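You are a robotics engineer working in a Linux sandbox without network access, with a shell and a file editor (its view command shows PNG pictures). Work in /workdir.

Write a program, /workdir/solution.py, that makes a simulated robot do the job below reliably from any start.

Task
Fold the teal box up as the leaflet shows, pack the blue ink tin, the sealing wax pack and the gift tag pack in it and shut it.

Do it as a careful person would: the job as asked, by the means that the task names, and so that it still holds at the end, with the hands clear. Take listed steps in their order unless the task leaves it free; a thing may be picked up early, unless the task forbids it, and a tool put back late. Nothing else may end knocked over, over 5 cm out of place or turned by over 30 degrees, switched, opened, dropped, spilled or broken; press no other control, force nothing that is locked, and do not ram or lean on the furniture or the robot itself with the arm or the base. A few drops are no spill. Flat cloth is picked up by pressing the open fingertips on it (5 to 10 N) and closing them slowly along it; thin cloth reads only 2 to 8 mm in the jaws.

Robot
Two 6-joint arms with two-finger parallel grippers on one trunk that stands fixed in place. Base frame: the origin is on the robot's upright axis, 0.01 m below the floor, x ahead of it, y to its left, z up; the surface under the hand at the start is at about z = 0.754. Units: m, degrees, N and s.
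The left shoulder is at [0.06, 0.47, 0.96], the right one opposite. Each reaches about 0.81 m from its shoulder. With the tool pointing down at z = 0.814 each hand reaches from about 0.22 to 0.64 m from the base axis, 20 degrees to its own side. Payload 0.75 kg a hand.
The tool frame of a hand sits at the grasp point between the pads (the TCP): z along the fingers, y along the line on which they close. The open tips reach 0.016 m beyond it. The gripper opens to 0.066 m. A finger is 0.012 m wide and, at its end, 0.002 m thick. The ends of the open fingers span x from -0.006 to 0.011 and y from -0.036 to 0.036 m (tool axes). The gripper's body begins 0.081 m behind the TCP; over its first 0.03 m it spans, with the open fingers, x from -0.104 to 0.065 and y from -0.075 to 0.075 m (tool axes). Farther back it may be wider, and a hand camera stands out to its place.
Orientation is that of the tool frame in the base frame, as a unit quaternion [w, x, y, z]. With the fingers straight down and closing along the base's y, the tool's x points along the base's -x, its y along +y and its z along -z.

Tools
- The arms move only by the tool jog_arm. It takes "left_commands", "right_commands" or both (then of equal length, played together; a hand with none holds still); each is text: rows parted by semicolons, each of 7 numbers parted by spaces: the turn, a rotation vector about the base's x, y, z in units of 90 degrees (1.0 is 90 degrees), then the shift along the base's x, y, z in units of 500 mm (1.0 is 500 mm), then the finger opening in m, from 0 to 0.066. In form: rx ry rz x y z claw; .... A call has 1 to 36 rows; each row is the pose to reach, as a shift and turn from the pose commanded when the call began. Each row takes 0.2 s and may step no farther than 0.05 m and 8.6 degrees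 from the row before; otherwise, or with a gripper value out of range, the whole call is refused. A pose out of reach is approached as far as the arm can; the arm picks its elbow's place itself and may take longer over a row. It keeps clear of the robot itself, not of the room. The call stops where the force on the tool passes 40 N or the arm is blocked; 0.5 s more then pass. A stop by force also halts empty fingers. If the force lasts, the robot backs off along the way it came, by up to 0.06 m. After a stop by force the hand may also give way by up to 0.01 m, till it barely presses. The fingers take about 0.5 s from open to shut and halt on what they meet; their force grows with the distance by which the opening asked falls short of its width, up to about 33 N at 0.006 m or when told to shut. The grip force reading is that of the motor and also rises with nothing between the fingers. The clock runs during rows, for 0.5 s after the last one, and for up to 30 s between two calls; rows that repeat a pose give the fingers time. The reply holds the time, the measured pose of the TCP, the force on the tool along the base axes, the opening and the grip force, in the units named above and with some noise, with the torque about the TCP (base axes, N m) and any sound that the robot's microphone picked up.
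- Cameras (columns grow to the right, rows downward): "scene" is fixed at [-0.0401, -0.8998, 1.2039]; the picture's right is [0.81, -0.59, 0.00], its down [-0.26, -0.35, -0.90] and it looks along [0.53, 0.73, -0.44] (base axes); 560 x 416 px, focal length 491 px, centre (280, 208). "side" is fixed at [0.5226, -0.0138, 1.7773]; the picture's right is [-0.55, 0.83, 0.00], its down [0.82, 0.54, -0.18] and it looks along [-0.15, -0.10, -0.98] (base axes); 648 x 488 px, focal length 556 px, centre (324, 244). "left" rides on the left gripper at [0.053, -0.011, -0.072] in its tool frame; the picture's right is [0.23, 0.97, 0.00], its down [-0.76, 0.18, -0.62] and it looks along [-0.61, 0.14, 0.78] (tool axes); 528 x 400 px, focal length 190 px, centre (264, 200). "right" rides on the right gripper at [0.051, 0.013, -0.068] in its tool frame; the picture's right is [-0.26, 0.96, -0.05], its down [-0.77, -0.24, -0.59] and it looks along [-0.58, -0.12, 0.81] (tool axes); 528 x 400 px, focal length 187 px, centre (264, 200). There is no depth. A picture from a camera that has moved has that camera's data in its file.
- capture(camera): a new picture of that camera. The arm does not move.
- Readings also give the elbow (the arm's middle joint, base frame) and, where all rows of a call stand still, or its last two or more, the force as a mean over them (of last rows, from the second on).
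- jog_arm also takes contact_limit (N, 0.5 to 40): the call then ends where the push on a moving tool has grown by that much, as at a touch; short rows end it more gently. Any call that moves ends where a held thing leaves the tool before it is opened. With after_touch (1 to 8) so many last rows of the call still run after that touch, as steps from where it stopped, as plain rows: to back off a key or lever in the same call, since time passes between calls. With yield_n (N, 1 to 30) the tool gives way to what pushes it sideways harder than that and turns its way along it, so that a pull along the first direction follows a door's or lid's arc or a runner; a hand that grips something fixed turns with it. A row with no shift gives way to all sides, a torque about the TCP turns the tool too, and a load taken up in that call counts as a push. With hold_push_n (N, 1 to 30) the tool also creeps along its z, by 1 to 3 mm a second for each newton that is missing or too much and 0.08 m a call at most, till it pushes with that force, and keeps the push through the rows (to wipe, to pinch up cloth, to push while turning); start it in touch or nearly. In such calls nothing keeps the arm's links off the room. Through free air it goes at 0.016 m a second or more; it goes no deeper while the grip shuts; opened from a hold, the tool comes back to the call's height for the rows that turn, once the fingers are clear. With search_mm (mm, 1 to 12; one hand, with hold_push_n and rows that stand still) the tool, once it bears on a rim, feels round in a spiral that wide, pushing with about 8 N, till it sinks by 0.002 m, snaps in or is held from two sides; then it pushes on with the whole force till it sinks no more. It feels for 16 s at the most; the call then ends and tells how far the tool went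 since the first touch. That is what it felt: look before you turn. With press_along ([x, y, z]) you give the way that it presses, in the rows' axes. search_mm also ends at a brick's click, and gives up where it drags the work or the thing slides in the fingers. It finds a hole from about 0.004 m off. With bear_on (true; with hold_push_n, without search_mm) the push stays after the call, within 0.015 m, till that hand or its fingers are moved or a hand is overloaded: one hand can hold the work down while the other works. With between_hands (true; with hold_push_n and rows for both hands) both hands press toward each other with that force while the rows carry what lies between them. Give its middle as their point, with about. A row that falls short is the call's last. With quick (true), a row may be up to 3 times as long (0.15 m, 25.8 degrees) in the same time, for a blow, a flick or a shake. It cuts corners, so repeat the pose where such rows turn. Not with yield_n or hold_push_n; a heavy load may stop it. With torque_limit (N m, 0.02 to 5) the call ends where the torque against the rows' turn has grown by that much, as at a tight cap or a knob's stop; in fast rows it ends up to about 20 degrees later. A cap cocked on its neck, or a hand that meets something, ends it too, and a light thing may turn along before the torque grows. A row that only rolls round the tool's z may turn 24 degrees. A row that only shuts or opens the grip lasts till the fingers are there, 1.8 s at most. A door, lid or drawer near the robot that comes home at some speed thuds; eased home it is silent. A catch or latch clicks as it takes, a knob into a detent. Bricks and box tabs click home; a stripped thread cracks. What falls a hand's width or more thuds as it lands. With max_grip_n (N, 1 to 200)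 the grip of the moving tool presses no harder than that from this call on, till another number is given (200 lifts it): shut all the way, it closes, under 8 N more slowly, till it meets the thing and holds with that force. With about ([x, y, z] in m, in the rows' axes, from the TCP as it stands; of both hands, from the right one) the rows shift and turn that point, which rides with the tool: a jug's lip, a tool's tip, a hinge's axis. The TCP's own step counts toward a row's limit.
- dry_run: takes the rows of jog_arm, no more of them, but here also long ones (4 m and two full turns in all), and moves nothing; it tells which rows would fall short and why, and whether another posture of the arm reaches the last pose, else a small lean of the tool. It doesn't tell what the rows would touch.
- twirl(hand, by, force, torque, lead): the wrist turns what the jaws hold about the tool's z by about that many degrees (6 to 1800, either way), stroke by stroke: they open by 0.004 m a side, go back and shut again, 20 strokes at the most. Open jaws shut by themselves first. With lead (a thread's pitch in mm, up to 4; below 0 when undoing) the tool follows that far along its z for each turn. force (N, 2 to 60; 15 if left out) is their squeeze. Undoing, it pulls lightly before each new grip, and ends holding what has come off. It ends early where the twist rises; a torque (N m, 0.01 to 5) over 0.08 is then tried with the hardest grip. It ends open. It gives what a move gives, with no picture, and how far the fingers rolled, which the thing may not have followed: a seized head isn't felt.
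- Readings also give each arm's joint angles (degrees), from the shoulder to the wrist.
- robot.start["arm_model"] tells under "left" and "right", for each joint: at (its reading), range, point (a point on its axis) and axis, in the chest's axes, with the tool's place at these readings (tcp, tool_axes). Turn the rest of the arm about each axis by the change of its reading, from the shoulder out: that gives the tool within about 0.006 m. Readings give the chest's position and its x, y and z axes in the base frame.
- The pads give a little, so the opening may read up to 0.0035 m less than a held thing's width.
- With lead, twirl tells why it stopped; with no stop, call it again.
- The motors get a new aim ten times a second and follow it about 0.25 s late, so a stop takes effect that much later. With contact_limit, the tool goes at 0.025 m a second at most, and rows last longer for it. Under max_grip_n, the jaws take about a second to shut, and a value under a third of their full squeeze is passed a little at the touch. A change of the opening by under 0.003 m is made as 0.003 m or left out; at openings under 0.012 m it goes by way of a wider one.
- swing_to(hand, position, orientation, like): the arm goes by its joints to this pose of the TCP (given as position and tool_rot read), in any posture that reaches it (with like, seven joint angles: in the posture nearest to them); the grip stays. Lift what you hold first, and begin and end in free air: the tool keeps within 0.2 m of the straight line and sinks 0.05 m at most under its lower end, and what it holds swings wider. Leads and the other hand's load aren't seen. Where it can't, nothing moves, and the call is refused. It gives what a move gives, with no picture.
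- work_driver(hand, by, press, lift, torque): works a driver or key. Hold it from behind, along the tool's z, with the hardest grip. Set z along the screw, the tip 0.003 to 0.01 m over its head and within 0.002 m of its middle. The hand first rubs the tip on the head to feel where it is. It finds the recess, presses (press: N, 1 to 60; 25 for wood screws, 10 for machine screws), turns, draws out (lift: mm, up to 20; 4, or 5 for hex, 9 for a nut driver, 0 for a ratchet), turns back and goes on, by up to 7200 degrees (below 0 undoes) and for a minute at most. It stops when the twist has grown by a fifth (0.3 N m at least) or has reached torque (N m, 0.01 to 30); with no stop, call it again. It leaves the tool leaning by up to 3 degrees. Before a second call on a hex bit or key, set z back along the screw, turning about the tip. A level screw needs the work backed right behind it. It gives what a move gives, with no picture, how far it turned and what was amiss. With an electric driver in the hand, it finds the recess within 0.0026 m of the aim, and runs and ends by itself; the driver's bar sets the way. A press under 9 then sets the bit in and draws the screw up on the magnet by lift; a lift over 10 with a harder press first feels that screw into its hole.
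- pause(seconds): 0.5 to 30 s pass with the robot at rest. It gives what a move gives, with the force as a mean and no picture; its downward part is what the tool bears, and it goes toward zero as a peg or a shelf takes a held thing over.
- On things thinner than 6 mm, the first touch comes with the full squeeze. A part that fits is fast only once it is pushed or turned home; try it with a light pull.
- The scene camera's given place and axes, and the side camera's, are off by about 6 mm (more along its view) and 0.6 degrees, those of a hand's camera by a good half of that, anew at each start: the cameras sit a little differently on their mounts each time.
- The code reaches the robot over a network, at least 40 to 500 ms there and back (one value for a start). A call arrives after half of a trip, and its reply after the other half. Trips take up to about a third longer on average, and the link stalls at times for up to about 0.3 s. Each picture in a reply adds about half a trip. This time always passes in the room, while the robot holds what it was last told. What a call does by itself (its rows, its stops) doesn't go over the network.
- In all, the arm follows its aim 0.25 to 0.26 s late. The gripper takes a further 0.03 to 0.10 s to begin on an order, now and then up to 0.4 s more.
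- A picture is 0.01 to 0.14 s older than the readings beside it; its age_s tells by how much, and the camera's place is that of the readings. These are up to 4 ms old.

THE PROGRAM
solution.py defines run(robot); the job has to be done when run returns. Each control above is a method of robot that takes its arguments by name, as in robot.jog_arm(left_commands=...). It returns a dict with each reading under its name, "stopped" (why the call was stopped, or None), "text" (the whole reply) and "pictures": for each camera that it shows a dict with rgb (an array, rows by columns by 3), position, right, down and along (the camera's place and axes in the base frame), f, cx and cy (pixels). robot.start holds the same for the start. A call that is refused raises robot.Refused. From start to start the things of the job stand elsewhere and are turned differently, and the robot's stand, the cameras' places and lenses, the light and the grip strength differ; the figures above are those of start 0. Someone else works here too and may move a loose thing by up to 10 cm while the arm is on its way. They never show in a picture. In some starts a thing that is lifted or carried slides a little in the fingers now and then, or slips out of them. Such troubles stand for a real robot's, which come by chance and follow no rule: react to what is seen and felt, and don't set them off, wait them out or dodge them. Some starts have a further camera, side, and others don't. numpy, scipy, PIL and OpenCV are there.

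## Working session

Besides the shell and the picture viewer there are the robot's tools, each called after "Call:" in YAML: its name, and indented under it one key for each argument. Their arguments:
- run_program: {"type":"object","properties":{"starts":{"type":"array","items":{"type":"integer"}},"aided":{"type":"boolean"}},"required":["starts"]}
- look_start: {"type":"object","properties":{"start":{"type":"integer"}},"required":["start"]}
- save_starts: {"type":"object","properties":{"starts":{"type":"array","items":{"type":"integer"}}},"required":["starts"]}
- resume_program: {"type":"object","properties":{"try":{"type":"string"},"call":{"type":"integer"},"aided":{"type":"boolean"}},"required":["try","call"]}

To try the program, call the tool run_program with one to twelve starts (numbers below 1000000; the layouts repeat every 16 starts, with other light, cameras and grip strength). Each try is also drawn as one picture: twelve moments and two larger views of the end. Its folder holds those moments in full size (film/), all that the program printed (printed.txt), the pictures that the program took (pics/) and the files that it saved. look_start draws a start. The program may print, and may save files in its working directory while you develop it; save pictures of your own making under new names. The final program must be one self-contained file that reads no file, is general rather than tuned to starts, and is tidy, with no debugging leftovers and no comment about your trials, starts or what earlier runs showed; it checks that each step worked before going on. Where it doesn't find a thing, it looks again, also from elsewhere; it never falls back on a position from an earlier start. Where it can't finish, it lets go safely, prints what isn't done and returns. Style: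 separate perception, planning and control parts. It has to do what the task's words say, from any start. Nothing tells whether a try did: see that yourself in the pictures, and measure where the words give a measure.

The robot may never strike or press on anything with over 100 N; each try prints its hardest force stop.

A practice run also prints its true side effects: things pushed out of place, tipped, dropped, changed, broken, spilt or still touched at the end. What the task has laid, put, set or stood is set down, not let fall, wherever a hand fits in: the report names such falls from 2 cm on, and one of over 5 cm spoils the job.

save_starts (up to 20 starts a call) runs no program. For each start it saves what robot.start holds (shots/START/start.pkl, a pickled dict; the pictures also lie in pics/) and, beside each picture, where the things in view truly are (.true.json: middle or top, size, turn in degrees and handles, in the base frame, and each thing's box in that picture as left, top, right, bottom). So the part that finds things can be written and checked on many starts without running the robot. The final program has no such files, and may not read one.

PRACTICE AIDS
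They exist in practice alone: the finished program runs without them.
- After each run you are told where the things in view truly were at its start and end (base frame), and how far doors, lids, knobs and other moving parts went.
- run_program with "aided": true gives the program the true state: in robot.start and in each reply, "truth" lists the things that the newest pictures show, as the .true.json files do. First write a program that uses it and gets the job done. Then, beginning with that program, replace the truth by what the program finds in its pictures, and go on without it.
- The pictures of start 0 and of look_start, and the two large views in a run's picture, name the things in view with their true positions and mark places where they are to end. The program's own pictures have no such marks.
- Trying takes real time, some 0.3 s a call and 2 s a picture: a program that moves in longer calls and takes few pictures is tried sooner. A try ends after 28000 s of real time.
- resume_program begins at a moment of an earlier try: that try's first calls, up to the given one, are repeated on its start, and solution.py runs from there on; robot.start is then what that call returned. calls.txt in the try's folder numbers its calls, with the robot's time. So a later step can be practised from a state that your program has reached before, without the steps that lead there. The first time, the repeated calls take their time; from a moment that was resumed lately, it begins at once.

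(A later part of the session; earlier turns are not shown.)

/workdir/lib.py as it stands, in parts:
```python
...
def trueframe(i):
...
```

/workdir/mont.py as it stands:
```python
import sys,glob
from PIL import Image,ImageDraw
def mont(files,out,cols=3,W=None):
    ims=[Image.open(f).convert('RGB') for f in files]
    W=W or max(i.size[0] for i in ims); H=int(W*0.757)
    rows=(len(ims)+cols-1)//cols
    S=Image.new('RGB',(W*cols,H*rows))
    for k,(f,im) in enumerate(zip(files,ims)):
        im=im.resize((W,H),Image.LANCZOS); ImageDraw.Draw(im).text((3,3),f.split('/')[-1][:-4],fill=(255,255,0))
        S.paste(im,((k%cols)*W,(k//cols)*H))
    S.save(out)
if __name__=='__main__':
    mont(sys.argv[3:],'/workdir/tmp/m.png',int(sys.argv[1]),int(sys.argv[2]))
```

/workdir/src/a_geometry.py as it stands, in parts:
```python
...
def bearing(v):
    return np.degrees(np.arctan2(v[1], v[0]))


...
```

```bash
cd /workdir && cat exp/fl.py exp/e18.py exp/e20.py exp/e21.py exp/dev.py
```

```text
def drag(d,x,y,yaw):
    H=d.H; P=d.P
    def pins(z,F): return {d.L:P(0,165,z+2,-90,0,25,60,F=(0,0,-F)),d.R:P(0,-200,z,90,0,0,60,F=(0,0,-F))}
    seq=lambda l:{a:[p[a] for p in l] for a in H.arms}
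    H.together(seq([pins(40,0)]),H.FAST); H.together(seq([pins(3,0),pins(3,6)]))
    B0=d.B; B1=pose(turn(EZ,yaw),(x,y,B0[2,3])); l=[]; want={a:(B1@inverse(B0)@a.tip)[:3,3] for a in H.arms}
    for s in np.linspace(0,1,6): d.B=between(B0,B1,s); l.append(pins(3,6))
    H.together(seq(l))
    for k in range(2):
        e={a:(want[a]-a.tip[:3,3])*[1,1,0] for a in H.arms}; print('miss',[v[:2]*1000 for v in e.values()])
        H.together({a:[Mark(pose(None,e[a])@a.goal.tip,a.goal.width,a.goal.push)] for a in H.arms})
    H.together({a:[Mark(a.tip,a.goal.width,a.goal.push),Mark(a.tip,a.goal.width),Mark(pose(None,EZ*.04)@a.tip,a.goal.width)] for a in H.arms}); d.look('dragged')
    H.together({d.L:[P(0,330,150,-90,0,0,60)],d.R:[P(0,-150,90,90,0,0,60)]},H.FAST)
def fold(d,arm,name,goal,last,along=0,flipped=False,hold=10):
    H=d.H; d.only=[arm]
    flipped=min((False,True),key=lambda fl:abs(arm.joints_for(Fold(d.box,name,along,fl).mark(20,20,50).tip)[0][5]-arm.q[5]*.3))
    for k in range(8):
        f=Fold(d.box,name,along,flipped)
        if name=='inner wall': f.angle+=d.box.angles['wall top']
        top=f.depth*np.sin(np.radians(min(f.angle,90)))+12
        if f.angle>goal: break
        if f.angle<20: a=min(14,63-f.depth); wo=min(66,f.span(a)+5); t=-np.degrees(2.9/f.span(a))
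        elif f.angle<55:
            a=min(24,63-f.span(0)); wo=min(66,f.span(a)+6); t=0
            path=[f.mark(a,*p) for p in f.carry_edge(a,min(120,f.angle+75))]; back=path[:3:-1]
        else:
            a=min(f.depth-4,68-f.span(0)); wo=66; t=0
            path=[f.mark(a,15,min(66,a+24))]+[f.mark(a,*p) for p in f.carry_face(a,last)]; back=path[::-1]
        a0=min(a,wo-f.span(0)-4)
        H.move(arm,f.mark(a0,t,wo,0,max(top,70*(k==0))),f.mark(a0,t,wo,0,top),speed=H.FAST)
        H.move(arm,f.mark(a0,t,wo,0,max(top-20,4)),f.mark((a0+a)/2,t,wo,0,2),f.mark(a,t,wo,0),f.mark(a,t,wo))
        if f.angle<20:
            w=f.span(a); tw=list(f.carry_edge(a,f.angle+min(last,52),t))
            H.move(arm,f.mark(a,t,w,20,squeeze=8),speed=H.SLOW,max_grip_n=6)
            H.move(arm,f.mark(a,t+4,w,26,squeeze=8),speed=H.SLOW); F=np.clip(26+26-arm.force[2],22,31)
            H.move(arm,f.mark(a,t+6,w,F,squeeze=12),speed=H.SLOW,max_grip_n=14)
            H.move(arm,*[f.mark(a,tt,ww-min(tt/8,4),F-tt/6,squeeze=9) for tt,ww in tw[2:]],speed=(0.01,4)); d.look('pinch '+name,(arm.name,'side'),False)
            t,w=tw[-1]; back=[f.mark(a,t,w+6,10),f.mark(a,t-20,66,10)]
        else:
            H.move(arm,*path,speed=(0.01,7)); d.look('fold '+name,(arm.name,'side'),False)
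            if f.angle>=55: H.wait(hold)
        H.move(arm,*back,f.mark(a,0,66,5),f.mark(a,0,66,0),f.mark(a,0,66,0,8),f.mark(15,0,66,0,f.depth+12),speed=(0.012,7),max_grip_n=200); d.look('  rest',(arm.name,'side'))
    H.move(arm,f.mark(15,0,66,0,75),speed=H.FAST)
def pin(d,arm,x,y,lean,F=20,w=50,top=80,yaw=None):
    yaw=yaw or (90 if arm is d.R else -90)
    p=lambda z,F:d.P(x,y,z+5*abs(np.sin(np.radians(lean))),yaw,0,lean,w,F=(0,0,-F))
    d.H.swing(arm,p(top,0).tip); d.H.move(arm,p(top,0),p(15,0),speed=d.H.FAST); d.H.move(arm,p(3,0),p(3,F))
def unpin(d,arm,top=80):
    g=arm.goal; d.H.move(arm,Mark(g.tip,g.width),Mark(pose(None,EZ*top*MM)@g.tip,g.width),speed=(0.015,5))
def ear(d,arm,side,end,last=155,hold=8,h=30,r=36,wall=86):
    H=d.H; d.only=[arm]; name=f'{side} {end} ear'; s=1 if side=='far' else -1; e=1 if end=='front' else -1
    b0=d.box
    def M(th,wall,w,up=0,fl=0):
        b=Box(d.B,b0.angles); b.angles[name]=th; b.angles[side+' side']=wall
        p=apply(b.place(name),vec(s*(94+h),e*(78.3+r),1.5)*MM)
        return Mark(pose(d.B[:3,:3]@turn(EZ,90+180*fl+s*e*th)@DOWN,p+EZ*up*MM),w*MM)
    def cost(fl):
        q=np.array([arm.joints_for(M(t,90,0,0,fl).tip)[0][5] for t in np.linspace(0,last,9)]); return abs(np.unwrap(q)).max()
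    fl=min((0,1),key=cost)
    t0,w0=b0.angles[name],b0.angles[side+' side']
    H.swing(arm,M(t0,w0,30,50,fl).tip)
    H.move(arm,M(t0,w0,30,50,fl),M(t0,w0,30,0,fl),speed=H.FAST); H.move(arm,M(t0,w0,0,0,fl))
    H.move(arm,*[M(t,wall,0,0,fl) for t in np.linspace(t0,last,12)],speed=(.01,8)); d.look(name+' flip %d'%fl,(arm.name,'side'),False)
    H.wait(hold)
    H.move(arm,*[M(t,wall,0,0,fl) for t in np.linspace(last,95,5)],M(92,wall,25,0,fl),M(92,wall,25,50,fl),speed=(0.012,8)); d.look('  rest',(arm.name,'side'))
def slide(d,arm,side,x,y,yaw):
    H=d.H; d.only=[arm]; s=1 if side=='far' else -1
    p=apply(d.box.place(side+' side'),vec(s*126,0,1.5)*MM); T=pose(d.B[:3,:3]@turn(EZ,90 if arm is d.R else -90)@DOWN,p); up=pose(None,EZ*.05)
    H.swing(arm,up@T); H.move(arm,Mark(up@T,.03),Mark(T,.03),speed=H.FAST); H.move(arm,Mark(T,0))
    T=pose(turn(EZ,yaw),(x,y,d.B[2,3]))@inverse(d.B)@T
    H.move(arm,Mark(T,0),Mark(T,.03),Mark(up@T,.03)); d.B=pose(turn(EZ,yaw),(x,y,d.B[2,3])); d.look('slid')
def rock(d,arm,side,y,hy,ang,hold=5):
    H=d.H; d.only=[arm]; s=1 if side=='far' else -1
    p=apply(d.box.place(side+' side'),vec(s*126,y,1.5)*MM); T=pose(d.B[:3,:3]@turn(EZ,90 if arm is d.R else -90)@DOWN,p); up=pose(None,EZ*.05)
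    H.swing(arm,up@T); H.move(arm,Mark(up@T,.03),Mark(T,.03),speed=H.FAST); H.move(arm,Mark(T,0))
    C=d.B@pose(None,vec(0,hy,1.5)*MM)
    def A(a): return Mark(pose(turn(d.B[:3,0],-a*.5)@T[:3,:3],apply(C@pose(turn(EX,-a))@inverse(C),p)),0)
    H.move(arm,*[A(a) for a in np.linspace(0,ang,6)]); d.look('rocked',(arm.name,'scene','side'),False); H.wait(hold)
    H.move(arm,*[A(a) for a in np.linspace(ang,ang*.45,4)]); o=H.other(arm); g=o.goal; H.move(o,Mark(g.tip,g.width),Mark(pose(None,EZ*.03)@g.tip,g.width),Mark(pose(None,vec(0,.1,.1))@g.tip,g.width),speed=(.015,5))
    H.move(arm,*[A(a) for a in np.linspace(ang*.45,0,4)]); d.look('down',(),False)
    H.move(arm,Mark(T,.03),Mark(up@T,.03)); d.look('rest')
def front(d,arm,other,r=33,zo=30):
    H=d.H; d.only=[arm]; b=d.box; phi0=b.angles['front wall']
    def spot(phi,rho,r=r): return vec(81.6,1.5)+polar(52.9,phi)+polar(6.8,phi+min(rho,90))+polar(r,phi+rho)+polar(1.5,phi+rho-90)
    def M(p,tau,w,sq=0,fl=None,F=0):
        m=p+polar(w/2,-tau); k=d.P(0,m[0],m[1],180*(flip if fl is None else fl),0,tau,w,F=(0,0,-F)); k.width-=sq*MM; return k
    flip=min((0,1),key=lambda fl:abs(arm.joints_for(M(vec(80,40),20,30,0,fl).tip)[0][5]))
    E=lambda phi:spot(phi,0,47)-polar(23,max(phi,68))+vec(2,0)
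    p0=E(phi0)+vec(15,0)
    H.swing(arm,M(p0+vec(20,60),35,10).tip); H.move(arm,M(p0+vec(20,60),35,10),M(p0,35,10),speed=H.FAST)
    H.move(arm,*[M(E(p),min(45,35+(p-phi0)/2),10) for p in np.linspace(phi0,90,8)]); d.look('up',(arm.name,'scene','side'),False)
    for y,z,F in ((72,85,0),(62,81,1),(57,72,3),(57,63,4),(57,55,5)):
        H.move(arm,M(vec(y,z),42,66,F=F)); d.look('z %d'%z,(),False)
    H.wait(2); H.move(arm,M(vec(33,56),38,66,F=2)); d.look('in',(arm.name,other.name,'side'),False)
    q=vec(82.5,17)
    def N(rho):
        p=spot(91,rho,40); return M(p,max(4,-bearing(q-p)),np.linalg.norm(q-p),F=3)
    H.move(arm,N(92)); d.look('outer',(),False)
    unpin(d,other); H.move(other,d.P(0,-120,90,-90,0,-25,10),speed=H.FAST); d.look('unpinned',(),False)
    for rho in (110,125,140,152):
        H.move(arm,N(rho-7),N(rho)); d.look('rho %d'%rho,(),False)
    def G(w,tau,F=0,z=14): return d.P(0,78.2,z,180*flip,0,tau,w,F=(0,0,-F))
    def say(l):
        a=d.box.angles; d.look(l+' %.1f %.1f %.1f'%(a['front wall'],a['wall top'],a['inner wall']),(),False)
    H.move(arm,G(10,4),G(0,4)); say('sq'); d.mark('closed')
    for k in range(3):
        H.move(arm,G(0,-6,6),G(0,-6,6),G(0,-6,6),speed=(0.004,1.5)); say('tilt')
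        H.move(arm,G(15,-3,0),G(15,4,0)); say('open')
        H.move(arm,G(0,4)); say('sq')
    H.move(arm,M(vec(48,14),0,60),M(vec(48,80),0,60)); d.look('rest',(arm.name,other.name,'scene','side'))
def liftlid(d,arm,ang=50):
    H=d.H; d.only=[arm]; b0=d.box
    def M(a,w,up=0,fl=None):
        b=Box(d.B,b0.angles); b.angles['back wall']=a
        p=apply(b.place("lid flap"),vec(0,-288.2-22-up,1.5-min(a,4))*MM)
        return Mark(pose(d.B[:3,:3]@turn(EX,-a)@turn(EZ,180*(flip if fl is None else fl))@DOWN,p),w*MM)
    flip=min((0,1),key=lambda fl:abs(arm.joints_for(M(20,0,0,fl).tip)[0][5]))
    H.swing(arm,M(0,30,50).tip); H.move(arm,M(0,30,50),M(0,30),speed=H.FAST); H.move(arm,M(0,0))
    H.move(arm,*[M(a,0) for a in np.linspace(0,ang,8)],speed=(.015,5)); d.look('lid up',(arm.name,'scene','side'),False)
    H.move(arm,*[M(a,0) for a in np.linspace(ang,ang*.5,4)],M(ang*.5,30),M(ang*.5,30,50),speed=(.015,5)); d.look('rest')
def lidspot(a,r,u): return vec(-81.6,1.5)+polar(53.6,180-a)+polar(u,180-a-r)+polar(1.5,270-a-r)
def LM(d,p,lean,F=0):
    p=p-polar(5,lean); return d.P(0,p[0],p[1],-90,0,-lean,50,F=(0,0,-F))
def shut(d,arm,other):
    H=d.H; d.only=[arm,other]; a0=d.box.angles['back wall']
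    E=lambda a:lidspot(a,0,153)-polar(22,180-max(a,57))
    H.swing(arm,LM(d,E(a0)+vec(-30,100),50).tip)
    H.move(arm,LM(d,E(a0)+vec(-15,0),50),*[LM(d,E(a),50) for a in np.linspace(a0,90,8)],speed=(.012,5)); d.look('up',(arm.name,'scene','side'),False)
    for r in (15,30,45): H.move(arm,LM(d,lidspot(91,r,131),50-r*.3)); d.look('r %d'%r,(),False)
def hold(d,arm,s=-1):
    T=lambda z,w,F=0:d.P(s*94.5,45+max(0,z-60),z,-90,0,42,w,F=(0,0,-F))
    d.H.swing(arm,T(100,30).tip); d.H.move(arm,T(100,30),T(65,30),T(32,30),T(32,0),T(32,0,8)); return T
def run(robot):
    d=Dev(robot); H=d.H; R=d.R; L=d.L; P=d.P; d.only=[R,L]
    d.look()
    G=lambda y,z,w,F=0:P(94.5,y,z,-90,0,42,w,F=(0,0,-F))
    T=lambda y,z:P(0,y,z,-90,0,45,50)
    H.move(L,G(45,32,0),G(45,32,20),G(68,62,20),G(130,75,20)); d.look('free',('left','scene'))
    H.move(L,T(125,85))
    H.move(R,LM(d,lidspot(91,62,115),32),LM(d,lidspot(91,68,110),30)); d.look('68',('left','scene')); d.mark('68')
    H.move(L,T(100,85),T(80,85),T(68,82)); d.look('tuck',('left','scene'),False)
    H.together({L:[T(70,68)],R:[LM(d,lidspot(91,78,110),30)]}); d.look('78',('left','scene'),False)
    H.move(L,T(100,80),T(160,110)); d.look('away',(),False); d.mark('tuck')
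    for r,F in ((83,0),(90,0),(90,5),(90,12)): H.move(R,LM(d,lidspot(90,r,110),30,F)); d.look('r %d'%r,(),False)
    H.move(R,LM(d,lidspot(91,90,110),30),LM(d,lidspot(91,30,130),40)); d.look('end',('left','right','scene','side')); d.mark('end')
def run(robot):
    d=Dev(robot); H=d.H; R=d.R; L=d.L; P=d.P; d.only=[R,L]
    def say(l):
        a=d.box.angles; d.look(l+' BW %.1f LID %.1f FL %.1f W %.1f %.1f'%(a['back wall'],a['lid'],a['lid flap'],a['far wing'],a['near wing']),(),False)
    d.look()
    G=lambda y,z,w,F=0:P(94.5,y,z,-90,0,42,w,F=(0,0,-F))
    T=lambda y,z:P(0,y,z,-90,0,45,50)
    H.move(L,G(45,32,0),G(45,32,20),G(68,62,20),G(130,75,20)); d.look('free',('scene','side'))
    # bend the flap out
    def fs(r,f,u): return vec(-81.6,55)+polar(153,90-r)+polar(u,90-r-f)
    def FG(r,f,u,w,lean): p=fs(r,f,u); return P(0,p[0],p[1],-90,0,lean,w)
    H.move(L,P(0,130,80,-90,0,75,50),P(0,45,110,-90,0,75,50))
    H.move(L,*[FG(45,f+8,35,50,75) for f in (85,70,55,40,30)]); d.look('bent',('left','scene'))
    H.move(L,FG(45,60,35,50,75),FG(45,80,60,50,75),T(130,85)); d.look('rest',('left','side'))
    H.move(R,LM(d,lidspot(91,62,115),32),LM(d,lidspot(91,66,110),30)); d.look('66',('left','side')); d.mark('66')
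    f0=d.box.angles['lid flap']
    def E(r,f,out=0): p=fs(r,f,44)-polar(14,68)+vec(5+out,-2); return T(*p)
    H.move(L,E(66,f0,15),*[E(66,f) for f in np.linspace(f0,85,5)]); say('85')
    H.move(L,T(76,70),T(67,78)); d.look('tuck',('left','side'),False)
    H.together({L:[T(70,68)],R:[LM(d,lidspot(91,78,110),30)]}); say('78')
    H.move(L,T(100,80),T(160,110)); d.look('away',('left','side')); d.mark('tuck')
    for r,F in ((83,0),(88,0),(90,0),(90,8)): H.move(R,LM(d,lidspot(90,r,110),30,F)); say('r %d'%r)
    H.move(R,LM(d,lidspot(91,90,110),30),LM(d,lidspot(91,30,130),40)); say('off')
    for k in range(3): H.wait(10); say('wait')
    d.look('end',('left','right','scene','side')); d.mark('end')
def stance(arm, point, roll, lean=0.0, sideways=0.0):
    s=np.sign(arm.kin.shoulder[1])
    out=turn(EZ,bearing(point-arm.kin.shoulder))
    return out@turn(EY,-lean)@turn(EX,s*sideways)@turn(EZ,s*roll)@DOWN
def gaze(axes,target,height):
    ray=axes@vec(-0.25,0,1); cam=target+ray*height/ray[2]
    return pose(axes,cam)@pose(None,vec(-.052,0,.07))@TIP
def go(H,arm,tip,w=OPEN):
    q0=arm.joints_for(arm.goal.tip)[0]; q1=arm.joints_for(tip)[0]
    return H.move(arm,*[Mark(arm.true_tool(q)@TIP,w) for q in np.linspace(q0,q1,int(abs(q1-q0).max()/.35)+3)[1:]],speed=H.FAST)
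SURVEY={'right':[(0,0,50,0,0,300),(110,-80,50,15,-15,300),(70,-400,10,10,0,320),(0,-200,-50,0,0,200),(60,-240,-140,0,0,180),(80,40,-80,0,15,180),(-50,60,0,-15,0,180),(0,-20,140,35,0,200),(-50,-230,120,0,10,180),(70,-110,80,25,-25,190)],
'left':[(0,100,70,15,0,300),(120,230,50,15,-15,300),(40,380,30,5,0,340),(0,150,-25,0,0,240),(0,110,-25,35,0,180),(-50,130,-110,10,0,190),(40,90,-110,35,10,190),(0,140,150,15,0,200),(-40,150,65,0,15,180),(50,80,65,35,-15,180)]}
def run(robot):
    robot=Rec(robot); H=Hands(robot); st=robot.start
    rough=spot_blank([View(st['pictures'][c]) for c in ('scene','left','right')],0.745)
    for a in H.arms: H.swing(a,a.tip)
    home={a:pose(DOWN,(.3,.85*a.kin.shoulder[1],.98)) for a in H.arms}
    for a in sorted(H.arms,key=lambda a:-abs(a.tip[1,3])): go(H,a,home[a])
    for a in H.arms:
        for x,y,roll,lean,side,h in SURVEY[a.name]:
            p=apply(rough.frame,vec(x,y,0)*MM); T=gaze(stance(a,p,roll,lean,side),p,h*MM)
            w=apply(T,vec(0,0,-.216))-a.kin.shoulder; r=np.linalg.norm(w)
            if r>.57: T[:2,3]-=unit(w[:2])*(np.hypot(*w[:2])-np.sqrt(.57**2-w[2]**2))
            T[0,3]=max(T[0,3],.25)
            ok=go(H,a,T); robot.capture(camera=a.name)
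            if not ok or r>.57: print(a.name,x,y,ok,round(r,2))
        go(H,a,home[a])
    if rough.frame[0,3]<.31:
        rng=np.random.default_rng(0); a=H.right; D=[]
        for w in (.066,.01):
            go(H,a,pose(turn(EZ,45)@DOWN,(.38,-.15,.85)),w)
            for k in range(150):
                R=turn(EY,rng.uniform(-45,30)*(k%3>0))@turn(EX,rng.uniform(-10,40)*(k%3>1))@turn(EZ,rng.uniform(-95,190))@DOWN; z=rng.uniform(.715,.80 if k%2 else .9); y=rng.uniform(-.35,-.08)
                Ts=[pose(R,(x,y,z))@inverse(TIP) for x in (.38,.12)]
                t=robot.dry_run(right_commands='; '.join(H.row(a,T,w) for T in Ts))['text']; D.append((Ts[1],w,t))
        pickle.dump(D,open('/workdir/tmp/body.pkl','wb'))

# ---- development helpers
import pickle, os, time
class Rec:
    def __init__(self, robot):
        self._r=robot; self.start=robot.start; self.Refused=robot.Refused; self.n=0
        self._f=open('log.pkl','wb'); self._dump('start',{},robot.start); self.truth={}; self._tr(robot.start); self.note=None
    def _tr(self,r):
        for t in r.get('truth') or []: self.truth[t['name'].replace('teal box ','')]=t
    def _dump(self,name,kw,r):
        q=dict(r); q['pictures']={k:{a:b for a,b in v.items() if a!='rgb'} for k,v in r.get('pictures',{}).items()}
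        pickle.dump((self.n,name,kw,q,self.__dict__.get('note')),self._f); self._f.flush()
    def __getattr__(self,name):
        f=getattr(self._r,name)
        def g(**kw):
            self.n+=1
            r=f(**kw); self._dump(name,kw,r); self._tr(r); self.note=None; self.last=r
            if 'out of reach' in r['text']:
                self.bad=self.__dict__.get('bad',0)+1
                if self.bad>2: raise Exception([l for l in r['text'].split('\n') if 'reach' in l])
            return r
        return g

np.set_printoptions(precision=1,suppress=True,linewidth=200)
DOWN=np.diag([-1.,1,-1])
SHORT={'left side':'LS','right side':'RS','left front ear':'LFE','right front ear':'RFE','left back ear':'LBE','right back ear':'RBE','front wall':'FW','wall top':'WT','inner wall':'IW','back wall':'BW','lid':'LID','left lid wing':'LW','right lid wing':'RW','lid flap':'FL'}
REF={'teal box':('centre',0,0),'back wall':('pivot',0,-81.6),'front wall':('pivot',0,81.6),'left side':('pivot',94,0),'right side':('pivot',-94,0),'inside':('top',0,-1.8)}
class Dev:
    """aided sandbox: hands calibrated offline, box frame from the truth"""
    def __init__(s,robot,start=1):
        s.robot=robot=Rec(robot); s.H=Hands(robot); s.L,s.R=s.H.arms; s.z={1:0.7518,6:0.7458}[start]
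        s.B=None; s.base=0
        t=robot.start.get('t',0)
        if t>0:
            import glob
            key=s.key(robot.start)
            st=pickle.load(open(glob.glob(f'/workdir/runs/*/state_{key}.pkl')[-1],'rb'))
            for a in s.H.arms: a.__dict__.update(st[a.name]); a.goal=Mark(*a.goal)
            s.B=st['B']; s.base=st['n']; s.old=st.get('angles',{})
        else:
            cal=pickle.load(open('/workdir/tmp/calx.pkl','rb'))
            for a in s.H.arms:
                x=cal[start,a.name]; a.calibration=np.r_[x[:6],x[12:17]]; a.SAG=np.r_[0,x[17:21],0]
                s.H.swing(a,a.tip)
            s.frame(robot.start['truth'])
    def changed(s,k,v):
        o=s.__dict__.setdefault('shown',{})
        if abs(o.get(k,0)-v)>1.5: o[k]=v; return True
    def key(s,r): return '%.4f_%.4f_%.4f_%.4f'%(r['left_position'][0],r['left_position'][2],r['right_position'][0],r['right_position'][2]) if 0 else '%.1f'%r['t']
    def mark(s,name):
        r=s.H.take(s.robot.pause(seconds=0.5))
        st={a.name:{k:((v.tip,v.width,v.push) if k=='goal' else v) for k,v in a.__dict__.items() if k!='kin'} for a in s.H.arms}; st['B']=s.B; st['angles']=s.box.angles; st['n']=s.base+s.robot.n
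        pickle.dump(st,open(f'state_{s.key(r)}.pkl','wb')); print('MARK',name,'call',st['n'],'t',r['t'])
    def frame(s,truth):
        T={t['name'].replace('teal box ',''):t for t in truth}
        pts=[(complex(*r[1:])/1000,complex(*T[n][r[0]][:2])) for n,r in REF.items() if n in T]
        if len(pts)<2: return T
        a,b=np.array(pts).T
        ang=np.angle(np.sum((b-b.mean())*np.conj(a-a.mean()))+(0.004*np.exp(1j*np.radians(T['teal box']['yaw']+180)) if 'teal box' in T else 0)); o=b.mean()-a.mean()*np.exp(1j*ang)
        s.B=pose(rot(EZ*ang),[o.real,o.imag,s.z]); return T
    def P(s,x,y,z,yaw=0,lx=0,ly=0,w=0,f=0,F=(0,0,0)):
        """tip pose in box mm; lx, ly: the hand's top leans toward +X, +Y; off: the point placed lies at this tool y"""
        R=(turn(EY,lx)@turn(EX,-ly) if abs(np.sin(np.radians(yaw)))>.7 else turn(EX,-ly)@turn(EY,lx))@turn(EZ,yaw)@DOWN
        return Mark(s.B@pose(R,vec(x,y,z)*MM-R[:,1]*f*w/2*MM),w*MM,s.B[:3,:3]@np.array(F,float))
    @property
    def box(s):
        a=dict.fromkeys(CREASES,0.0); a.update(s.__dict__.get('old',{}))
        for k,t in s.robot.truth.items():
            k=k.replace('left','far').replace('right','near').replace('lid wing','wing')
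            if k in a: a[k]=t['now']
        return Box(s.B,a)
    def look(s,label='',cams=('side',),update=True):
        r=s.robot.last
        for c in cams: r=s.robot.capture(camera=c)
        B=s.B; T=s.frame(r['truth']); d=inverse(B)@s.B
        if not update: s.B=B
        snd=[l.replace('approached as far as the arm can','')[:130] for l in s.H.heard.split('\n') if any(k in l for k in ('sound','click','stopped','short','clear','heard'))]; s.H.heard=''
        print(s.base+s.robot.n,label,' '.join('%s=%.0f'%(v,T[k]['now']) for k,v in SHORT.items() if k in T and s.changed(k,T[k]['now'])),'| box %.0f %.0f %.1f'%(*(d[:2,3]*1000),np.degrees(np.arctan2(d[1,0],d[0,0]))),'tilt %s'%T['teal box']['tilt'] if T.get('teal box',{}).get('tilt') else '',
              *['| %s e %.0f %.0f %.0f w%.0f g%.0f F %.0f %.0f %.0f'%(a.name[0],*(s.B[:3,:3].T@(a.tip-a.goal.tip)[:3,3]*1000),a.opening*1000,a.squeeze,*(s.B[:3,:3].T@a.force)) for a in s.__dict__.get('only',s.H.arms) if a.tip[2,3]<0.97],*snd)
        return {SHORT[k]:t['now'] for k,t in T.items() if k in SHORT}
```

```bash
cd /workdir && cat lib.py mk last py show.py; cat exp/e14.py exp/e15.py exp/e16.py exp/e17.py exp/e19.py
```

```text
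import pickle,glob,sys,json
from PIL import Image
for f in sorted(glob.glob('/workdir/src/*.py')): exec(compile(open(f).read(),f,'exec'))
np.set_printoptions(precision=2,suppress=True,linewidth=200)
def load(run):
    out=[]
    with open(f'/workdir/runs/{run}/log.pkl','rb') as f:
        while True:
            try: out.append(pickle.load(f))
            except Exception: break
    files=sorted([f for f in glob.glob(f'/workdir/runs/{run}/pics/*.png')],key=lambda f:int(f.split('/')[-1].split('_')[0]))
    caps=[o for o in out if o[1]=='capture']
    for o,f in zip(caps,files[len(files)-len(caps):]):
        for p in o[3]['pictures'].values(): p['file']=f
    return out
def meas(r,h):
    q=r[h+'_tool_rot']; return pose(Rotation.from_quat(q[1:]+q[:1]).as_matrix(), r[h+'_position'])
def getpic(r):
    p=dict(list(r['pictures'].values())[0]); p['rgb']=np.array(Image.open(p['file']).convert('RGB')); return p
def trueframe(i):
    T={}
    for f in glob.glob(f'/workdir/shots/{i}/pics/*.true.json'):
        for t in json.load(open(f))['things']: T[t['name'].replace('teal box ','')]=t
    ref={'back wall':((0,-108.3),(0,-81.6)),'front wall':((0,108.1),(0,81.6)),'inner wall':((0,167.5),(0,141.3)),'left side':((120.5,0),(94,0)),'right side':((-120.5,0),(-94,0)),'wall top':((0,138),(0,134.5)),
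    'left back ear':((120.5,-107.5),(121.3,-78.3)),'right back ear':((-120.5,-107.5),(-121.3,-78.3)),'left front ear':((120.5,107.5),(121.3,78.3)),'right front ear':((-120.5,107.5),(-121.3,78.3))}
    A=[];B=[]
    for n,(c,p) in ref.items():
        if n in T: A+=[c,p];B+=[T[n]['centre'],T[n]['pivot']]
    A=np.array(A)/1000;B=np.array(B);a=A[:,0]+1j*A[:,1];b=B[:,0]+1j*B[:,1]
    ang=np.angle(np.sum((b-b.mean())*np.conj(a-a.mean()))); o=b.mean()-a.mean()*np.exp(1j*ang)
    z=(sum(T['teal box']['foot_top_z'])+T['teal box']['centre'][2])/3-0.0015
    return pose(rot(EZ*ang),[o.real,o.imag,z]),T
def survey(run):
    i=int(run.split('start')[1]); L=load(run); st=pickle.load(open(f'/workdir/shots/{i}/start.pkl','rb'))
    eyes=[Eye(Arm(h,st),st['pictures'][h]) for h in ('left','right')]
    views=[e.view(getpic(l[3])) for e in eyes for l in [l for l in L if l[1]=='capture' and l[2]['camera']==e.arm.name][:10]]
    rough=spot_blank([View(st['pictures'][c]) for c in ('scene','left','right')],0.745)
    box,met=calibrate(eyes,views,rough); return eyes,views,box,met
#!/bin/bash
cd /workdir; cat src/*.py exp/dev.py exp/$1.py > solution.py; python3 -m py_compile solution.py
#!/bin/bash
cd /workdir; d=$(ls -dt runs/*/ | head -1); echo $d; cut -c1-260 $d/printed.txt
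#!/bin/bash
PYTHONPATH=/workdir:$PYTHONPATH exec python3 "$@"
"""show.py RUN|last cols cams [first last]: pictures of a run, fixed cameras cropped round the box"""
from lib import *
import os
run=sys.argv[1]
if run=='last': run=max(glob.glob('/workdir/runs/*/log.pkl'),key=os.path.getmtime).split('/')[-2]
cols=int(sys.argv[2]); cams=sys.argv[3].split(','); 
L=load(run); c=trueframe(int(run.split('start')[1].split('_')[0])%16)[0][:3,3]+[0,float(os.environ.get('DY',0)),0.04]; ims=[]
W=int(os.environ.get('W',400)); Hh=int(W*.76); span=float(os.environ.get('SPAN',0.19))
for n,name,kw,r,note in L:
    for t in r.get('truth') or []:
        if t['name']=='teal box': c=np.array(t['centre'])+[0,float(os.environ.get('DY',0)),0.04]
    if name=='capture' and kw['camera'] in cams:
        p=getpic(r); im=p['rgb']
        if kw['camera'] in ('scene','side'):
            d=c-p['position']; z=d@p['along']; u=p['cx']+p['f']*(d@p['right'])/z; v=p['cy']+p['f']*(d@p['down'])/z; s=W/(2*span*p['f']/z)
            a=0 if kw['camera']=='scene' else np.degrees(np.arctan2(p['right'][0],-p['right'][1]))
            M=cv2.getRotationMatrix2D((u,v),a,s); M[:,2]+=[W/2-u,Hh/2-v]
            im=cv2.warpAffine(im,M,(W,Hh),flags=cv2.INTER_CUBIC)
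        else: im=cv2.resize(im,(W,Hh),interpolation=cv2.INTER_AREA)
        im=(255*(im/255.)**0.75).astype('u1'); cv2.putText(im,str(n),(3,14),0,0.5,(255,255,0),1); ims.append(im)
if len(sys.argv)>4: ims=eval('ims['+sys.argv[4]+']') if ':' in sys.argv[4] else [ims[int(i)] for i in sys.argv[4].split(',')]
while len(ims)%cols: ims.append(ims[0]*0)
Image.fromarray(np.vstack([np.hstack(ims[i:i+cols]) for i in range(0,len(ims),cols)])).save('/workdir/tmp/m.png')
def run(robot):
    d=Dev(robot); H=d.H; R=d.R; L=d.L; P=d.P
    d.B=pose(None,(0,0,0))
    def ok(arm,*ms):
        r=d.robot.dry_run(**{arm.name+'_commands':'; '.join(H.row(arm,m.tip@inverse(TIP),m.width) for m in ms)}); d.txt=r['text']; return 'would meet' not in r['text'] and 'short by' not in r['text']
    def bis(arm,f,good,bad):
        for k in range(7):
            m=(good+bad)/2
            if ok(arm,*f(m)): good=m
            else: bad=m; why=d.txt
        return round(good), re.findall(r'(would meet[^;)]*|joint \d|reach)',locals().get('why',''))[-1:]
    H.move(R,P(330,-200,900,90,0,0,66),speed=H.FAST); H.move(L,P(330,300,950,-90,0,0,66),speed=H.FAST)
    ok(R,P(330,-200,800,90,0,0,66)); print(d.txt[:300])
    for y in (0,-120,-350,-470):
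        print('y',y,[(z,bis(R,lambda x:[P(330,y,z,90,0,0,66),P(x,y,z,90,0,0,66)],330,130)) for z in (735,755,775)])
    print('yaw0',[(z,bis(R,lambda x:[P(330,-120,z,0,0,0,66),P(x,-120,z,0,0,0,66)],330,130)) for z in (735,755,775,815,840,860)])
    print('tilt40',[(y,bis(R,lambda x:[P(400,y,745,90,-40,0,40),P(x,y,745,90,-40,0,40)],400,200)) for y in (-120,-350,-470)])
    H.move(L,P(330,0,850,-90,0,0,66),speed=H.FAST); print((L.tool@TIP)[:3,3]*1000)
    print('cam-cam',bis(R,lambda y:[P(330,-300,850,90,0,0,66),P(330,y,850,90,0,0,66)],-300,-20))
    print('rail-cam',bis(R,lambda y:[P(330,-300,850,0,0,0,66),P(330,y,850,0,0,0,66)],-300,-20))
    H.move(L,P(330,0,850,-90,0,35,10),speed=H.FAST); print((L.tool@TIP)[:3,3]*1000)
    print('lean',bis(R,lambda y:[P(330,-200,850,90,0,-35,10),P(330,y,850,90,0,-35,10)],-200,10))
def run(robot):
    d=Dev(robot,1 if robot.start['truth'] and abs([t for t in robot.start['truth'] if t['name']=='teal box'][0]['centre'][0]-.333)<.002 else 6); H=d.H; R=arm=d.R; L=d.L; P=d.P
    drag(d,0.39,-0.13,0); d.mark('dragged'); d.only=[R]
    for name,along,G,F,dr in (('near side',20,14,28,0),('near wing',0,14,28,0),('far wing',0,14,28,0),('far side',-20,14,28,8),('lid flap',0,14,28,0)):
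        flipped=min((False,True),key=lambda fl:abs(arm.joints_for(Fold(d.box,name,along,fl).mark(20,20,50).tip)[0][5]-arm.q[5]*.5))
        f=Fold(d.box,name,along,flipped); a=min(14,63-f.depth); wo=min(66,f.span(a)+5); t=-np.degrees(2.9/f.span(a)); w=f.span(a)
        H.move(arm,f.mark(a-2,t,wo,0,60),f.mark(a-2,t,wo,0,15),speed=H.FAST)
        H.move(arm,f.mark(a-1,t,wo,0,3),f.mark(a,t,wo,0),f.mark(a,t,wo,20))
        H.move(arm,f.mark(a,t,w,20,squeeze=8),speed=H.SLOW,max_grip_n=6); d.look(name,update=False)
        H.move(arm,f.mark(a,t+4,w,F,squeeze=8),speed=H.SLOW)
        H.move(arm,f.mark(a,t+6,w,F,squeeze=12),speed=H.SLOW,max_grip_n=G); d.look(' 6',update=False)
        H.move(arm,*[f.mark(a+dr*k/30,t+6+k,w,F,squeeze=12) for k in range(0,31,5)],speed=(0.01,4)); d.look(' 36',(arm.name,'side'),update=False)
        H.move(arm,f.mark(a+dr,t+36,wo,10),f.mark(a+dr,5,66,0),f.mark(a+dr,0,66,0,10),f.mark(a,0,66,0,60),max_grip_n=200); d.look('  rest',(arm.name,'side'))
    d.mark('all')
def run(robot):
    d=Dev(robot); H=d.H; R=d.R; L=d.L; P=d.P
    d.look(); front(d,L,R); d.mark('front')
def run(robot):
    d=Dev(robot); H=d.H; R=d.R; L=d.L; P=d.P; d.only=[L]
    d.look(); H.swing(R,P(0,-250,120,0).tip)
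    G=hold(d,L,1); d.look(); liftlid(d,R,58); d.mark('held')
    T=lambda y,z:P(0,y,z,-90,0,40,50)
    H.move(R,Mark(pose(None,vec(0,-.08,.05))@R.tip,.05))
    shut(d,R,L); d.mark('half')
    H.move(R,LM(d,lidspot(91,62,115),32)); d.look('62',('left','scene'),False)
    H.move(L,G(32,0),G(32,20),G(60,20),G(130,20))
    H.move(R,LM(d,lidspot(91,68,110),30)); d.look('68',('left','scene'),False)
    H.move(L,T(100,85),T(80,85),T(66,82)); d.look('tuck',('left','scene'),False); d.mark('tuck')
    H.together({L:[T(70,68)],R:[LM(d,lidspot(91,78,110),30)]}); d.look('78',('left','scene'),False)
    H.move(L,T(100,80),T(160,110)); 
    for r,F in ((83,0),(90,0),(90,5),(90,12)): H.move(R,LM(d,lidspot(90,r,110),30,F)); d.look('r %d'%r,(),False)
    H.move(R,LM(d,lidspot(91,90,110),30),LM(d,lidspot(91,30,130),40)); d.look('end',('left','right','scene','side')); d.mark('end')
def run(robot):
    d=Dev(robot); H=d.H; R=d.R; L=d.L; P=d.P; d.only=[R]
    def say(l):
        a=d.box.angles; d.look(l+' BW %.1f LID %.1f FL %.1f W %.1f %.1f'%(a['back wall'],a['lid'],a['lid flap'],a['far wing'],a['near wing']),(),False)
    d.look('',('left','right','scene','side'))
    H.move(R,LM(d,lidspot(90,80,125),30),LM(d,lidspot(90,84,143),20)); say('84')
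    for r,F in ((86,0),(88,0),(89,0),(90,0),(90,5),(90,12),(90,20),(90,30)):
        H.move(R,LM(d,lidspot(90,r,143),20,F)); H.wait(1); say('r %d F %d'%(r,F))
    d.look('',('left','right','scene','side'),False); d.mark('pressed')
    H.wait(30); H.wait(30); say('held')
    for r in (90,88,86,84,82,80,76,70):
        H.move(R,LM(d,lidspot(90,r,143),20)); say('r %d'%r)
    H.move(R,LM(d,lidspot(91,30,130),40)); d.look('end',('left','right','scene','side'))
```

```bash
cd /workdir && python3 mont.py 2 640 start0/pics/000_scene.png start0/pics/000_side.png start0/pics/000_left.png start0/pics/000_right.png; ls tmp; cat tmp/t5.py; echo ------; cat tmp/t6.py; ls runs | tail -20
```

```text
all_left.png
all_right.png
all_scene.png
all_side.png
b.png
ba.py
ba2.py
body.pkl
body.py
body2.pkl
cal.pkl
calx.pkl
fing.py
fit_1_left.png
fit_1_right.png
fit_6_left.png
fit_6_right.png
flat.py
fr.py
g.py
geo.py
keep.pkl
kp.py
kp2.py
lay.py
leaf.png
m.png
mounts.pkl
o2.py
ortho.png
ortho.py
t.py
t1.py
t2.py
t3.py
t4.py
t5.py
t6.py
tv.py
from lib import *
ims=[]; out={}
for i in (13,7,10,2):
    eyes,views,box,met=survey(f'049_start{i}'); z=box.frame[2,3]
    foot=Grid.footprint(box); k=np.ones((5,5),'u1'); rim=cv2.dilate(foot,k,iterations=3)>cv2.dilate(foot,k)
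    Hs=[]
    for e in eyes:
        Hh=np.array([Grid.of(v,v.hue,z) for v in views if v.eye is e]); Hs+=list(Hh-np.nanmedian(Hh[:,rim],(0,1)))
    Hs=np.array(Hs); g=Hs[...,1]-Hs[...,0]
    a=np.nan_to_num(np.nanpercentile(g,70,axis=0),nan=-1)
    ims.append(cv2.resize(cv2.applyColorMap(np.clip(a/.1*128+128,0,255).astype('u1'),cv2.COLORMAP_TURBO)[::-1,::-1,::-1],None,fx=1.6,fy=1.6))
Image.fromarray(np.vstack([np.hstack(ims[:2]),np.hstack(ims[2:])])).save('tmp/m.png')
------
from lib import *
N=('blue ink tin','sealing wax pack','gift tag pack')
for s in (0,16,1,17,7,23,13,29,15,1007,3,55555):
    T=trueframe(s)[1]; print(s,[(T[n]['centre'][:2],T[n]['yaw'],[int(v*1000) for v in T[n]['size']]) for n in N if n in T])
rows=[]
for i in (13,7,10,2):
    eyes,views,box,met=survey(f'049_start{i}'); T=trueframe(i)[1]; c=np.array(T['picking tray']['centre']); row=[]
    for v in views[1:3]:
        P=np.stack(np.broadcast_arrays(c[0]+.16-np.arange(320)[:,None]/1000,c[1]+.16-np.arange(320)[None]/1000,box.frame[2,3]+.023),-1)
        im=np.nan_to_num(sample(v.rgb,v.project(P))); row.append(im.clip(0,255).astype('u1'))
        h=np.nan_to_num(sample(v.hue,v.project(P))); row.append(((h-.333)*700+128).clip(0,255).astype('u1'))
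    rows.append(np.hstack(row))
Image.fromarray(np.vstack(rows)).save('tmp/m.png')
033_start1
034_start1
035_start1
036_start1
037_start1
038_start1
039_start1
040_start1
041_start1
042_start1
043_start1
044_start1
045_start1
046_start1
047_start1
048_start1
049_start10
049_start13
049_start2
049_start7
```

View /workdir/tmp/m.png

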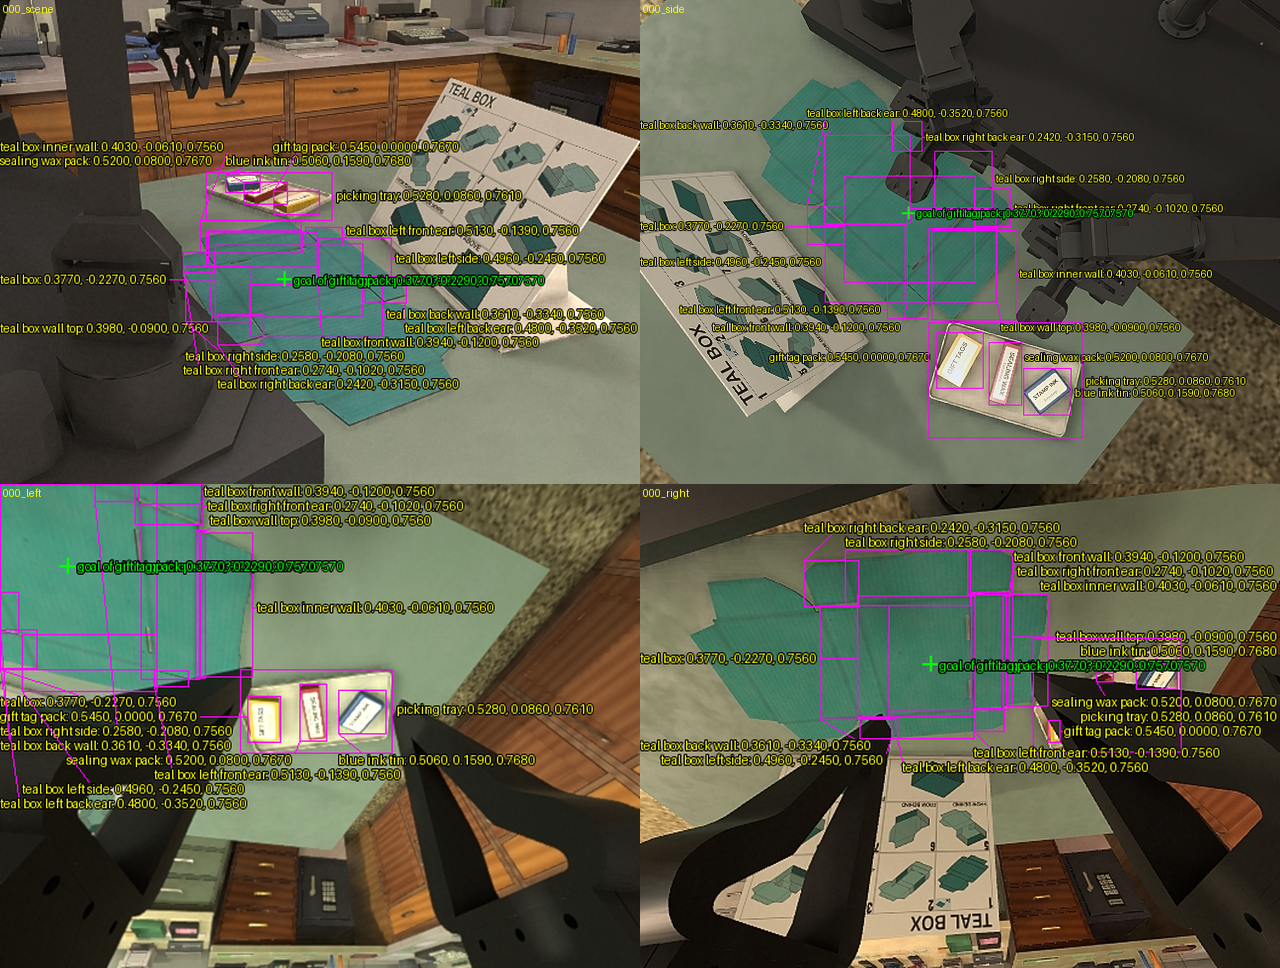

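```bash
cd /workdir && cat > tmp/t7.py <<'E'
from lib import *
import os
for s in sorted(int(d) for d in os.listdir('shots')):
    F,T=trueframe(s)
    o=[]
    for n,t in T.items():
        if 'pivot' in t or n in ('teal box','inside','blue ink tin','sealing wax pack','gift tag pack') or n.startswith('goal'): continue
        c=t.get('centre') or t.get('top')
        if c is None or c[0]>1.0 or abs(c[1])>.9: continue
        o.append('%s(%d,%d;%s;%d)'%(n[:14],c[0]*1000,c[1]*1000,'x'.join('%d'%(v*1000) for v in t.get('size',[])),t.get('yaw',0)))
    print(s,'box %d %d %d'%(*(F[:2,3]*1000),bearing(F[:2,0])),*o)
E
./py tmp/t7.py
```

```text
0 box 377 -226 -8 picking tray(528,86;139x250x13;-163)
1 box 332 -59 6 picking tray(342,292;161x260x13;-7)
2 box 352 -145 5 picking tray(402,184;146x270x11;-70)
3 box 402 -86 16 picking tray(327,240;150x287x12;-86) desk calendar(648,422;160x50x190;118)
4 box 403 -130 9 picking tray(514,173;144x265x13;-92)
5 box 326 42 4
6 box 338 -87 0 picking tray(306,282;155x273x13;2) box leaflet(610,-37;420x193x265;-98)
7 box 453 -203 -7 picking tray(518,139;142x263x13;6)
8 box 396 -151 9 picking tray(485,175;139x271x13;26)
9 box 361 -80 -2 picking tray(404,287;144x265x12;153)
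10 box 377 -246 -4 picking tray(449,101;146x278x11;-27)
11 box 323 -219 1 box leaflet(573,-361;420x193x265;-87) picking tray(378,134;153x278x12;179)
12 box 487 -76 9 picking tray(501,322;156x257x12;-176) brewer water t(742,416;100x95x200;54)
13 box 271 3 7 dish soap(537,461;78x50x225;168) picking tray(364,313;155x272x13;62)
14 box 392 -113 -2 picking tray(517,175;151x262x12;-106)
15 box 361 -151 -12 picking tray(438,206;161x290x12;-8) brewer water t(722,244;100x95x200;-68)
16 box 377 -226 -8 picking tray(528,86;139x250x13;-163) box leaflet(643,-383;420x193x265;-106)
17 box 332 -59 6 picking tray(342,292;161x260x13;-7)
23 box 453 -203 -7
29 box 271 3 7
1007 box 361 -151 -12 picking tray(438,206;161x290x12;-8)
55555 box 402 -86 16 picking tray(327,240;150x287x12;-86)
```

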